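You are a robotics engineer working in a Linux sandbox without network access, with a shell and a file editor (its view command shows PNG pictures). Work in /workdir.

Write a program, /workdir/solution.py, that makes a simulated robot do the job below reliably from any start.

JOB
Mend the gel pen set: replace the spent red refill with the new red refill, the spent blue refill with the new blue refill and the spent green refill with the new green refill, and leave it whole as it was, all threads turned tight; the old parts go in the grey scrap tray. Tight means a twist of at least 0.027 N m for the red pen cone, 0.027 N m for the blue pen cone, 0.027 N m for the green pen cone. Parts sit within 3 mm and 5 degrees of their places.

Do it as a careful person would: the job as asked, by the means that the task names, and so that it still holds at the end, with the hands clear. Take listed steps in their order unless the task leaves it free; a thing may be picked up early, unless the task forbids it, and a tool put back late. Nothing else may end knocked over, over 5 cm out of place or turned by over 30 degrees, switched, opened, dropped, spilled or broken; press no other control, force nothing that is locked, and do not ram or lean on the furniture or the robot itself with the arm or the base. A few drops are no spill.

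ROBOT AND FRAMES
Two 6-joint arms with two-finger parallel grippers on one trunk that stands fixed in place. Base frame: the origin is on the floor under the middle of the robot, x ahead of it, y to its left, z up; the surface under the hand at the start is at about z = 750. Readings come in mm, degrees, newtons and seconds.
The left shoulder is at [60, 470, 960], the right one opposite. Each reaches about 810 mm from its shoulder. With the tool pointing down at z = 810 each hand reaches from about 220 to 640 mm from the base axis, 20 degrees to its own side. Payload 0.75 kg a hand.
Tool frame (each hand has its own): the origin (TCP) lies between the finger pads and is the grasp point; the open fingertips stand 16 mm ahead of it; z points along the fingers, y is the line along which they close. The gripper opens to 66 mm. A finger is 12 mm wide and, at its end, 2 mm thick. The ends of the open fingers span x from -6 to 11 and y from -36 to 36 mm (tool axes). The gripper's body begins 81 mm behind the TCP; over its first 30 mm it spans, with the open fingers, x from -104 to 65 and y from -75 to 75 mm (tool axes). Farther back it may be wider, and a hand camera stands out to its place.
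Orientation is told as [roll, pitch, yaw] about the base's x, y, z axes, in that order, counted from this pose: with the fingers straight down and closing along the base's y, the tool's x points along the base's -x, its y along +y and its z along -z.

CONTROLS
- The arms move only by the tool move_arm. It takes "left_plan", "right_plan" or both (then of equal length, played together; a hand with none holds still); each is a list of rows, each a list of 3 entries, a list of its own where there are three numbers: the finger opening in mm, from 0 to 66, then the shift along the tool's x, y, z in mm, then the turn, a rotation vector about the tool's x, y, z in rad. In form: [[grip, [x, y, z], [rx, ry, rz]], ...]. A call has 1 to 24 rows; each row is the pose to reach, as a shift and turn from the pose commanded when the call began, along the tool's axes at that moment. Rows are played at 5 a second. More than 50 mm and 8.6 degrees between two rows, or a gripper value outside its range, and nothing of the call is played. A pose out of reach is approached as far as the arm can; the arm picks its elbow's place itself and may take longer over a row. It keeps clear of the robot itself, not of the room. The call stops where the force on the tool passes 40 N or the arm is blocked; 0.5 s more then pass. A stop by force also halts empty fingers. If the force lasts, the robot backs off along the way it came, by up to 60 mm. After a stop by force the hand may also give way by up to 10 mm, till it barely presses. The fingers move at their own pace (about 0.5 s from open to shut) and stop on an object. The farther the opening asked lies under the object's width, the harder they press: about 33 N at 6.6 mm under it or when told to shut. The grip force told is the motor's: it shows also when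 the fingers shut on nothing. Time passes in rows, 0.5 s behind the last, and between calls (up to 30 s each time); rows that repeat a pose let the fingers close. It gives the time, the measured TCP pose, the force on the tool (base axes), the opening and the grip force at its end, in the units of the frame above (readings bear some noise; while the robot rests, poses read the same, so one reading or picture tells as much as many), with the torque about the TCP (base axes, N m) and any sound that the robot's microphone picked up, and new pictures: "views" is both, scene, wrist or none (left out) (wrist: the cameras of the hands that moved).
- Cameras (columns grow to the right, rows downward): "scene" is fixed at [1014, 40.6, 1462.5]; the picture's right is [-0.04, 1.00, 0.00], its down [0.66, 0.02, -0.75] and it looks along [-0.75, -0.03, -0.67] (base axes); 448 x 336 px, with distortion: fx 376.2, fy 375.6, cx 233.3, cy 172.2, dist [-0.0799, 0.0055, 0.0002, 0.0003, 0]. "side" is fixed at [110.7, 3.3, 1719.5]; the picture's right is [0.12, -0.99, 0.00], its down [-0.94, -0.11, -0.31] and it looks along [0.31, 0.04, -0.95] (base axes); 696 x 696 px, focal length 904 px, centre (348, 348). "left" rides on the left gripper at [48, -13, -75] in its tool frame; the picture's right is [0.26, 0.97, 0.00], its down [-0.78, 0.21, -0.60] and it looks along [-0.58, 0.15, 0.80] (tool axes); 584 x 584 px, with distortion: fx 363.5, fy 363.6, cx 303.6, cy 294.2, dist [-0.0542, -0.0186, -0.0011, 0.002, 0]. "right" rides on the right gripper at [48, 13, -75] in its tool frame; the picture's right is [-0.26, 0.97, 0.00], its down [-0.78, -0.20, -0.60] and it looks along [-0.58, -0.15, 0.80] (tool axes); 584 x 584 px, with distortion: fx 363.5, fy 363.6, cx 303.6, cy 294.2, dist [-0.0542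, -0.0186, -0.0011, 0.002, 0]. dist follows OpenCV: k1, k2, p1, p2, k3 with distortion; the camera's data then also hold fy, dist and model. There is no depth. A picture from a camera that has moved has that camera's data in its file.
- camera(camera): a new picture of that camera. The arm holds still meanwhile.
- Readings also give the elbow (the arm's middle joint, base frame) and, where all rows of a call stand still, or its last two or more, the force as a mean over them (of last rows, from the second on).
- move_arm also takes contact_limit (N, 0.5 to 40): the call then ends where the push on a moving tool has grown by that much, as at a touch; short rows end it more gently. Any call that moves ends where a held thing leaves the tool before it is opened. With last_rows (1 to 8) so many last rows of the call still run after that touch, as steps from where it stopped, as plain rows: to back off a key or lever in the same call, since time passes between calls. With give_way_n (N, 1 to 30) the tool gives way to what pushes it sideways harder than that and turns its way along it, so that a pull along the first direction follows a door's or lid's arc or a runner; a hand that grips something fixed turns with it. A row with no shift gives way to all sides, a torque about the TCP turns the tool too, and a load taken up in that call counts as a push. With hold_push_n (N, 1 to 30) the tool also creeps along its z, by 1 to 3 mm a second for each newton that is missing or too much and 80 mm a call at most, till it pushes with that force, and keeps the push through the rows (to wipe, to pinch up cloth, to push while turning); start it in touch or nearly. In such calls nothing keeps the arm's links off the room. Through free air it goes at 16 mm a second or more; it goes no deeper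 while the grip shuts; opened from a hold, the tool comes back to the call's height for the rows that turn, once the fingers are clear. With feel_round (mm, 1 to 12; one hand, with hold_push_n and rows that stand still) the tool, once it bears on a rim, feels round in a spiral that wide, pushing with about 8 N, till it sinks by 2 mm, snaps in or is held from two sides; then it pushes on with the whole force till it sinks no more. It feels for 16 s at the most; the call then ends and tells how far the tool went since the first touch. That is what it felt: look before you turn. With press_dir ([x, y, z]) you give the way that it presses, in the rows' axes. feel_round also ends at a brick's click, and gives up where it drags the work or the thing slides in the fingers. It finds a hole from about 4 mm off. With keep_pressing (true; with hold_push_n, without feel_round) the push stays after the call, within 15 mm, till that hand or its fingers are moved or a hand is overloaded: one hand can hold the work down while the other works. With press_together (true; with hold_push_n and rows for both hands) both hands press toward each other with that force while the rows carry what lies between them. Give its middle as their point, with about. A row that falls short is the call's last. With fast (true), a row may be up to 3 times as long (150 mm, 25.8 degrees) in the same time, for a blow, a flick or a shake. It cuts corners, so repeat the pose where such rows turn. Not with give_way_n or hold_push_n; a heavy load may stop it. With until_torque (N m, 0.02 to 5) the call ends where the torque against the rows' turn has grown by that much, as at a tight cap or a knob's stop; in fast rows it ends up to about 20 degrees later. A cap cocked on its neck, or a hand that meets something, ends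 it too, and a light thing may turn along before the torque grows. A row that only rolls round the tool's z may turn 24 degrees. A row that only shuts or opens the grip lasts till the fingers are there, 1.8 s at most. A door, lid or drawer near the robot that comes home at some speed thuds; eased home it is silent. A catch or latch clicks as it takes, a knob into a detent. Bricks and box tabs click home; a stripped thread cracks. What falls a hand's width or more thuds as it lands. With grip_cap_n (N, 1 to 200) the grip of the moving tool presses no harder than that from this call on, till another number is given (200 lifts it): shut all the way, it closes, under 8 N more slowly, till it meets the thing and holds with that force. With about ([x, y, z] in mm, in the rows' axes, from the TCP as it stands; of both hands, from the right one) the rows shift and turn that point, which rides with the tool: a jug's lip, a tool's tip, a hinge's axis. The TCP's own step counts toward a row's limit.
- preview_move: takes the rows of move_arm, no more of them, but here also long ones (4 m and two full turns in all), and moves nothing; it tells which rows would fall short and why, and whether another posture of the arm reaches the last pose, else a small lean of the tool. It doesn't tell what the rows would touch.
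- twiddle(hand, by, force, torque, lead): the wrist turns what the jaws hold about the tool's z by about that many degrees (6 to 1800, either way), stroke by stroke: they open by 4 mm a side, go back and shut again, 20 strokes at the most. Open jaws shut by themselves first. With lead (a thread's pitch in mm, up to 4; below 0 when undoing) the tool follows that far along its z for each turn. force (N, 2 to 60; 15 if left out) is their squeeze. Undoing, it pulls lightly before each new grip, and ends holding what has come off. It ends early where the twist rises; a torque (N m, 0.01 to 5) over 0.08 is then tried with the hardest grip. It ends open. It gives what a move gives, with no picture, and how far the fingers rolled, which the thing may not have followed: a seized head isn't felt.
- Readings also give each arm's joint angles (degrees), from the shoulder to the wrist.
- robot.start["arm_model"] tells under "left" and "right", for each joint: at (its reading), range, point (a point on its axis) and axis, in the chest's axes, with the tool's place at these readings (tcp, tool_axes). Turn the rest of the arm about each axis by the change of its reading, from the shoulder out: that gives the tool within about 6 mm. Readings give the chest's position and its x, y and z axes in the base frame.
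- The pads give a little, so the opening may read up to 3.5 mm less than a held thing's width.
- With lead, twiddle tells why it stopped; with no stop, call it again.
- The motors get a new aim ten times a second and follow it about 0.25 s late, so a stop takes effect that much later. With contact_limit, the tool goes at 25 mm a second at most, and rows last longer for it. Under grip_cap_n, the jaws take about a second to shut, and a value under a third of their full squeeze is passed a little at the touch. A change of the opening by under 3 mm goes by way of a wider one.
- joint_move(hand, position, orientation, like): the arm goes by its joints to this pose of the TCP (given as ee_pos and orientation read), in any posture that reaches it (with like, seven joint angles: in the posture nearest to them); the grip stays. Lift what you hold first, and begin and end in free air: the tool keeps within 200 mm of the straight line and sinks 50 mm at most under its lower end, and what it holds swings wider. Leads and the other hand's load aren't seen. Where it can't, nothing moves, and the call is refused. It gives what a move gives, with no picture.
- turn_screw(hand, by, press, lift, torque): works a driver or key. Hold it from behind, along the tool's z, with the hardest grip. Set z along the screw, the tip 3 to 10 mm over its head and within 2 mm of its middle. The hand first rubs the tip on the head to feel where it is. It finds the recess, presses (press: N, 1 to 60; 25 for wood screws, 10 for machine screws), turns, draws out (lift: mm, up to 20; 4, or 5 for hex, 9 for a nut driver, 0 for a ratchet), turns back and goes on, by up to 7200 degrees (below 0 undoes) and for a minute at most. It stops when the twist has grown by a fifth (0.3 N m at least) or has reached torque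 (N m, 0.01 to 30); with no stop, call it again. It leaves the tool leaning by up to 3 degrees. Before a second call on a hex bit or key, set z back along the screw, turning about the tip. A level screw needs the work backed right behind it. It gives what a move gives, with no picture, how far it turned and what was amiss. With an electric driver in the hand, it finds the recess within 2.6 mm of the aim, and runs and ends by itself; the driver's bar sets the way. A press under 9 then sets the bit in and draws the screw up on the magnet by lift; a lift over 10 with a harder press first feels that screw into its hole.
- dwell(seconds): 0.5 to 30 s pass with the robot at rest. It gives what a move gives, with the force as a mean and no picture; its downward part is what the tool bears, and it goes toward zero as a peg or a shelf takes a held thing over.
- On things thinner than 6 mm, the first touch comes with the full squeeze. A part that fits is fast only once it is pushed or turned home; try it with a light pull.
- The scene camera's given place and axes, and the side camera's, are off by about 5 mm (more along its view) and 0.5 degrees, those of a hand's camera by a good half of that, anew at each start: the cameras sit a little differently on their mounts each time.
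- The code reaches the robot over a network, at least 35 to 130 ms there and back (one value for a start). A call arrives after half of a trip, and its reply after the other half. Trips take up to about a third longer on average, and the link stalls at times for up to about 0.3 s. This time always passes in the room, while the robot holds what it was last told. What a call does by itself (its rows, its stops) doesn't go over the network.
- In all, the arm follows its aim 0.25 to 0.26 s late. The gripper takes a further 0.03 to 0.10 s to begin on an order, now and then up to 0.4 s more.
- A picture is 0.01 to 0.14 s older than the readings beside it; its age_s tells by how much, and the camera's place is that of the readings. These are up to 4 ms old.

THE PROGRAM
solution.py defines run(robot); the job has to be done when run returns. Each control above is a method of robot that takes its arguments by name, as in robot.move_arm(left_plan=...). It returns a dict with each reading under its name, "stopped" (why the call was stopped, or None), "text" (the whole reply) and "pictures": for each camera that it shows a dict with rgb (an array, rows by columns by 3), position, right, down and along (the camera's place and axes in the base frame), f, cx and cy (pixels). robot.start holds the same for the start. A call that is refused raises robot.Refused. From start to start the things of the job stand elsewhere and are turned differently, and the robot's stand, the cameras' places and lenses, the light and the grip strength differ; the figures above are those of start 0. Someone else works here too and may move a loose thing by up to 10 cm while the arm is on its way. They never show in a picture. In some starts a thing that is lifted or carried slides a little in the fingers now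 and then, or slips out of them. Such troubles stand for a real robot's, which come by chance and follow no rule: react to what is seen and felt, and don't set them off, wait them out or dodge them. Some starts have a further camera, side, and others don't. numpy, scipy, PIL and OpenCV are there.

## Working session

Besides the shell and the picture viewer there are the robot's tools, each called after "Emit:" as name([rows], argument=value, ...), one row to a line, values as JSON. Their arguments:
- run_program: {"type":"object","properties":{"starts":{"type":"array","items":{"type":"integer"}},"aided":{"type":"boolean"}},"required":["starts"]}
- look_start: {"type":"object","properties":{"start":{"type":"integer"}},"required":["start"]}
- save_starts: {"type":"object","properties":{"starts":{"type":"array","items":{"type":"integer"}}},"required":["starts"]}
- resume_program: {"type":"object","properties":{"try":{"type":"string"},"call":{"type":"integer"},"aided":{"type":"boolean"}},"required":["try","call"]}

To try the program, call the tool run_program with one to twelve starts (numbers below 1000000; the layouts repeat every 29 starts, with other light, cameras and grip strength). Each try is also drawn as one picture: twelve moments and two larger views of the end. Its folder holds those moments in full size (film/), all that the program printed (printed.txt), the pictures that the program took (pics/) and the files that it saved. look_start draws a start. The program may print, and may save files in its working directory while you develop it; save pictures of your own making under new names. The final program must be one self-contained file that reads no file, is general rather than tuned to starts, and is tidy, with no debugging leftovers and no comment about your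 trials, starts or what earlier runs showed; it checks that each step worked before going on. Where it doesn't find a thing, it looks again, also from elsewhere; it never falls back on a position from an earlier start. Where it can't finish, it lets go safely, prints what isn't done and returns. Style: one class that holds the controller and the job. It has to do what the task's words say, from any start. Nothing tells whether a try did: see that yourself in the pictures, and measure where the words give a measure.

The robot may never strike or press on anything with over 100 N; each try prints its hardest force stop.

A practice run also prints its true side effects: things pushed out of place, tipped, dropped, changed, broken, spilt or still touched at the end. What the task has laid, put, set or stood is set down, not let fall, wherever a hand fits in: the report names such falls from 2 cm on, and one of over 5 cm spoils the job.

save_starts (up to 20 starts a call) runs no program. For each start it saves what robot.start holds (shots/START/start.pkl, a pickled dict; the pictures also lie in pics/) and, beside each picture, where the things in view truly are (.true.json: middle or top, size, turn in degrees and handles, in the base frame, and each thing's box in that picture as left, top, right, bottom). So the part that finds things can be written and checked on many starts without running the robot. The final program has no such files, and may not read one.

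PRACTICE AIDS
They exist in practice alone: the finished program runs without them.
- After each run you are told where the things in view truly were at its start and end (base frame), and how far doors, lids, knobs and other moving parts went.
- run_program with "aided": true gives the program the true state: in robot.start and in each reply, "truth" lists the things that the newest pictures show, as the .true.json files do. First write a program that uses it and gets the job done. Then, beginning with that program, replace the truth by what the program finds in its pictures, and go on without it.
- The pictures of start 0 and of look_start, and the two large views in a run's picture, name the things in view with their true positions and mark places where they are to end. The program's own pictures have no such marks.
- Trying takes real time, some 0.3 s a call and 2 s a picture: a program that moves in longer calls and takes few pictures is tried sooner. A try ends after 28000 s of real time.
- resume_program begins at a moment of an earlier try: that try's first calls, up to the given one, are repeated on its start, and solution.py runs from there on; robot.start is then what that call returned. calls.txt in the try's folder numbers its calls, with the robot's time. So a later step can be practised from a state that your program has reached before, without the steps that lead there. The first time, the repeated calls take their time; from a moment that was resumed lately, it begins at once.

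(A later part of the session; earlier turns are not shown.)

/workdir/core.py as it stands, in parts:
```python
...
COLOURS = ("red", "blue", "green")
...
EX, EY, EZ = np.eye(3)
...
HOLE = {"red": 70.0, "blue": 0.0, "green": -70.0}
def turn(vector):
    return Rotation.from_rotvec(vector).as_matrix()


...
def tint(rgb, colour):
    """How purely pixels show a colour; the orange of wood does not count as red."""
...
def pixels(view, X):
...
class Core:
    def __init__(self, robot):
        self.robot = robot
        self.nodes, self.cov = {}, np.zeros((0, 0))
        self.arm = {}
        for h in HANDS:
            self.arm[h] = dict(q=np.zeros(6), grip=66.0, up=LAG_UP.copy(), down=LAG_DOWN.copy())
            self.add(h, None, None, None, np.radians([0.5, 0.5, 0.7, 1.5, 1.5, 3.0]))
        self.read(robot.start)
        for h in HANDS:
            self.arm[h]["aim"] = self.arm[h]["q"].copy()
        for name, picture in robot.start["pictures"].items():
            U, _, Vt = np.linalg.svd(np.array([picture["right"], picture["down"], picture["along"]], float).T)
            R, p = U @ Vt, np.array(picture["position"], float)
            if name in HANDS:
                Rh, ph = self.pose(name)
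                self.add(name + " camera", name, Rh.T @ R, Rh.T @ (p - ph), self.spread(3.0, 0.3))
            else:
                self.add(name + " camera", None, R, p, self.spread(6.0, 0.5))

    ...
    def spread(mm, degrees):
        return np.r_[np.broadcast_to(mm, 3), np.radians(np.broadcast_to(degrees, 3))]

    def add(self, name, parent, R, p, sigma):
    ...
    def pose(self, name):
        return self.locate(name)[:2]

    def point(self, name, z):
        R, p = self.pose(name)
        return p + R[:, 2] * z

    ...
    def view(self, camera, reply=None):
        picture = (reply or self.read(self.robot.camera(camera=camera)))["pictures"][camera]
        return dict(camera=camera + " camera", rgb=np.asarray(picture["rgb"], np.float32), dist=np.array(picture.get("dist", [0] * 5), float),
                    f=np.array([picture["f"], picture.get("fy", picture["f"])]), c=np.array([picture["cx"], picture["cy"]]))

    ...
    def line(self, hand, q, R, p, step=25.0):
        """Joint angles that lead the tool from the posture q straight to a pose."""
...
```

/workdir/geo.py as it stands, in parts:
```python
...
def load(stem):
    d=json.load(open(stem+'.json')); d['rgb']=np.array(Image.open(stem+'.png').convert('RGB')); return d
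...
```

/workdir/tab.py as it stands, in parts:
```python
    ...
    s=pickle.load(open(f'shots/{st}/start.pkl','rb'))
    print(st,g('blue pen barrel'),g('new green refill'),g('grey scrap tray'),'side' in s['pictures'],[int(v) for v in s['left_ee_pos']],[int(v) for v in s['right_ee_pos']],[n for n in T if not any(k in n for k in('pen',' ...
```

View /workdir/m.png

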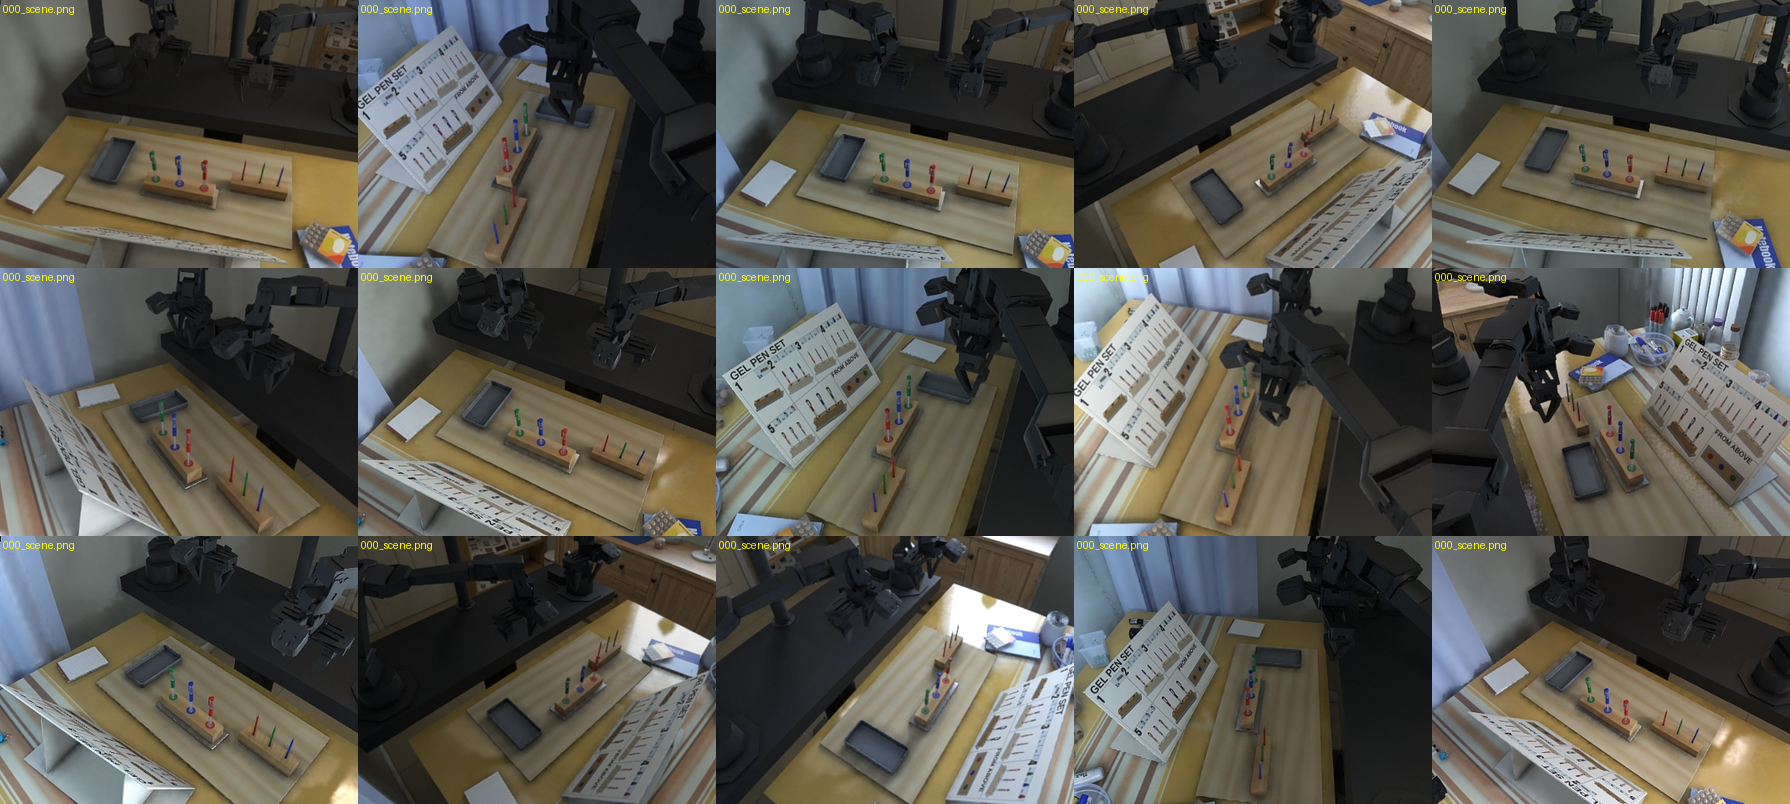

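View /workdir/m2.png

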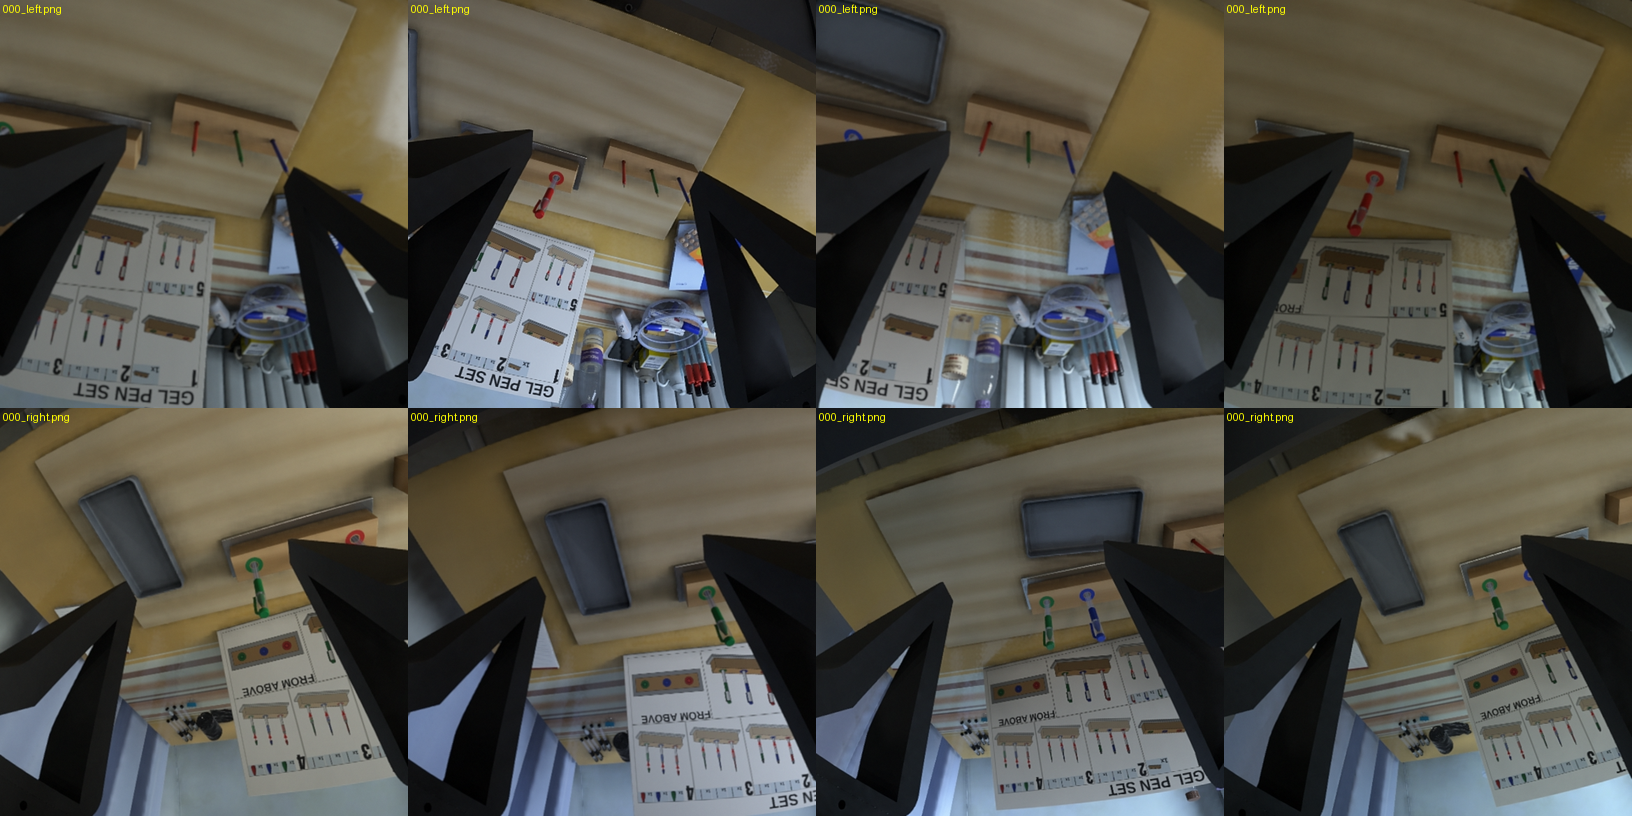

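```bash
cd /workdir && cat > find.py <<'E'
from core import *

BOARD, STAND, CELL = 759.0, 804.0, 2.0
GRID = np.stack(np.meshgrid(np.arange(200, 600, CELL), np.arange(-480, 480, CELL), indexing="ij"), -1)
LENGTH = {"barrel": 121.0, "cap": 37.0, "cone": 19.4, "refill": 128.0, "spent": 128.0}
# For the search: blur, heights over the board that show the colour, and heights that do not.
PROFILE = {"pen": (4.0, (45, 45, 94, 104, 114, 130, 152), (70, 178)), "refill": (2.0, (46, 58, 70, 82, 94, 108), (25, 135)),
           "cap": (2.5, (32, 36), (20, 50)), "cone": (2.0, (3, 9, 15), (-12, 30))}


def blur(image, mm):
    return cv2.GaussianBlur(image, (0, 0), mm / CELL)


def peak(score):
    at = np.unravel_index(score.argmax(), score.shape)
    return score[at], GRID[at]


def shifted(image, offset):
    return cv2.warpAffine(image, np.float32([[1, 0, -offset[1] / CELL], [0, 1, -offset[0] / CELL]]), image.shape[::-1])


class Find(Core):
    def project(self, view, points):
        R, p = self.pose(view["camera"])
        return pixels(view, (points.reshape(-1, 3) - p) @ R).reshape(*points.shape[:-1], 2)

    def overhead(self, view, image, z, outside=0.0):
        """An image from a view, laid onto the level z over the bench."""
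        u = self.project(view, np.dstack([GRID, np.full(GRID.shape[:2], z)])).astype(np.float32)
        return cv2.remap(image.astype(np.float32), u, None, cv2.INTER_LINEAR, borderValue=outside)

    def upright_score(self, view, image, kind):
        """For each place on the bench, how well an upright thing there would explain a colour image."""
        radius, showing, blank = PROFILE[kind]
        levels = [self.overhead(view, image, BOARD + z) for z in showing + blank]
        levels = [np.sqrt(np.maximum(blur(level, radius) - blur(level, 4 * radius), 0) + 0.002) for level in levels]
        return np.mean(levels[:len(showing)], 0) - 0.3 * np.mean(levels[len(showing):], 0)

    def seek_stand(self, view):
        maps = {c: self.upright_score(view, tint(view["rgb"], c), "pen") for c in COLOURS}
        found = [(*peak(np.prod([shifted(maps[c], turn(EZ * yaw)[:2, 1] * HOLE[c]).clip(0) for c in COLOURS], 0) ** (1 / 3)), yaw)
                 for yaw in np.radians(np.arange(-180, 180, 2))]
        return max(found, key=lambda f: f[0])

    def seek_part(self, view, name):
        colour, kind = name.split()
        image = tint(view["rgb"], colour)
        for other in self.nodes:
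            if other.startswith(colour) and other != name:
                ends = np.array([self.point(other, 0), self.point(other, LENGTH[other.split()[1]])])
                width = 34 * view["f"][0] / np.linalg.norm(ends - self.pose(view["camera"])[1], axis=1).min()
                cv2.line(image, *map(tuple, self.project(view, ends).clip(-5000, 5000).astype(int).tolist()), 0, int(min(width, 200)) + 1)
        return peak(self.upright_score(view, image, kind))

    def seek_tray(self, view):
        rgb = cv2.GaussianBlur(view["rgb"], (0, 0), 0.7)
        wood = self.overhead(view, (rgb[..., 0] - rgb[..., 2]) / (rgb[..., 0] + rgb[..., 2] + 10), BOARD + 12, np.nan)
        wood, seen = np.nan_to_num(wood), np.isfinite(wood)
        wood = blur(wood, 3)
        found = []
        for yaw in np.radians(np.arange(-90, 90, 3)):
            axes, steps = turn(EZ * yaw)[:2, :2], []
            for k, half, other in ((0, 90, 45), (1, 45, 90)):
                for side in (1, -1):
                    out = axes[:, k] * side
                    step = (shifted(wood, 6 * out) - shifted(wood, -6 * out)) * (shifted(seen.astype(np.float32), 12 * out) * seen)
                    steps.append(np.mean([shifted(step.clip(-0.15, 0.15), out * half + axes[:, 1 - k] * other * t) for t in (-0.75, -0.25, 0.25, 0.75)], 0))
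            found.append((*peak(np.mean(steps, 0) + np.min(steps, 0)), yaw))
        return max(found, key=lambda f: f[0])
E
cat > t.py <<'E'
import sys,pickle,json,time
from find import *
np.set_printoptions(precision=2,suppress=True,linewidth=220)
class Rb: pass
for i in map(int,sys.argv[1:]):
    r=Rb(); r.start=pickle.load(open(f'shots/{i}/start.pkl','rb')); s=Find(r)
    T={t['name']:t for c in r.start['pictures'] for t in json.load(open(f'shots/{i}/pics/000_{c}.true.json'))['things']}
    t0=time.time(); v=s.view('scene',r.start)
    sc,p,yaw=s.seek_stand(v); out=f"{i:2d} stand {sc:.2f} {p-T['blue pen barrel']['centre'][:2]} {np.degrees(yaw):.0f}"
    s.add('stand',None,turn(EZ*yaw),np.r_[p,804],s.spread(0,0))
    for c,y in HOLE.items():
        s.add(c+' barrel','stand',np.eye(3),np.array([0,y,-37.]),s.spread(0,0)); s.add(c+' cap',c+' barrel',np.eye(3),111*EZ,s.spread(0,0))
    for cam in ('scene','left'):
        v=s.view(cam,r.start); out+=' |'
        for c in COLOURS:
            sc,p=s.seek_part(v,c+' refill'); out+=f" {sc:.2f}{(p-T[f'new {c} refill']['centre'][:2]).astype(int)}"
    t1=time.time()
    for cam in ('scene','right'):
        sc,p,yaw=s.seek_tray(s.view(cam,r.start)); t=T['grey scrap tray']; out+=f" | {sc:.2f} {(p-t['top'][:2]).astype(int)} {(np.degrees(yaw)-t['yaw'])%180-90:.0f}"
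    print(out.replace('  ',' ').replace('[ ','['),f'{t1-t0:.1f} {time.time()-t1:.1f}',flush=True)
E
(python t.py $(seq 0 14) > /tmp/a.txt &  python t.py $(seq 15 28) > /tmp/b.txt; wait); cat /tmp/a.txt /tmp/b.txt
```

```text
 0 stand 0.42 [-4. 2.] 0 | 0.36[-4 2] 0.20[116 158] 0.03[-200 -730] | 0.44[-4 0] 0.33[-8 -2] 0.27[-4 0] | 0.22 [-10  1] 0 | 0.30 [2 -15] -3 1.1 1.6
 1 stand 0.44 [10. 4.] 0 | 0.34[8 4] 0.29[196 166] 0.15[-8 6] | 0.45[-10  4] 0.34[-8 6] 0.32[-6 6] | 0.26 [6 5] 0 | 0.28 [-16 11] 6 1.0 1.4
 2 stand 0.46 [-4. 14.] 0 | 0.48[-2 8] 0.51[-2 8] 0.41[-2 8] | 0.52[108 -118] 0.35[32 0] 0.33[28 -2] | 0.15 [0 11] 12 | 0.30 [-2 -1] 0 1.0 1.4
 3 stand 0.45 [8. -4.] 0 | 0.35[6 -6] 0.37[194 154] 0.25[2 -6] | 0.48[0 -4] 0.23[90 118] 0.34[0 -4] | 0.27 [4 -5] 0 | 0.26 [8 -1] 3 1.0 1.6
 4 stand 0.47 [-2. 8.] 0 | 0.51[0 6] 0.47[0 6] 0.39[0 6] | 0.47[-6 8] 0.33[-8 8] 0.31[-4 10] | 0.16 [0 5] 9 | 0.29 [20 -3] 0 1.2 1.5
 5 stand 0.40 [-6. -2.] 0 | 0.26[-8 4] 0.19[110 84] 0.07[-152 -384] | 0.42[-14 -12] 0.34[154 134] 0.28[-8 -12] | 0.27 [-10  1] 0 | 0.30 [-2 7] 0 1.1 1.5
 6 stand 0.47 [2. -4.] 0 | 0.44[2 -4] 0.46[-4 -6] 0.38[-4 -6] | 0.47[18 0] 0.21[198 60] 0.29[24 2] | 0.15 [-4 -7] -9 | 0.30 [2 15] 3 1.0 1.6
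 7 stand 0.43 [-10. -14.] 0 | 0.33[-12 -14] 0.34[198 140] 0.24[-30 -14] | 0.50[102 -104] 0.34[150 158] 0.37[2 2] | 0.23 [-12 -21] 0 | 0.28 [12 -7] 3 1.2 1.6
 8 stand 0.46 [8. 6.] 0 | 0.48[4 -2] 0.47[2 -4] 0.39[2 -4] | 0.48[14 0] 0.19[156 174] 0.33[16 2] | 0.16 [10 5] -9 | 0.30 [-22 19] 0 1.0 1.4Traceback (most recent call last):
  File "/workdir/t.py", line 19, in <module>
    sc,p,yaw=s.seek_tray(s.view(cam,r.start)); t=T['grey scrap tray']; out+=f" | {sc:.2f} {(p-t['top'][:2]).astype(int)} {(np.degrees(yaw)-t['yaw'])%180-90:.0f}"
                                                                                              ~^^^^^^^
KeyError: 'top'
Traceback (most recent call last):
  File "/workdir/t.py", line 19, in <module>
    sc,p,yaw=s.seek_tray(s.view(cam,r.start)); t=T['grey scrap tray']; out+=f" | {sc:.2f} {(p-t['top'][:2]).astype(int)} {(np.degrees(yaw)-t['yaw'])%180-90:.0f}"
                                                                                              ~^^^^^^^
KeyError: 'top'
```

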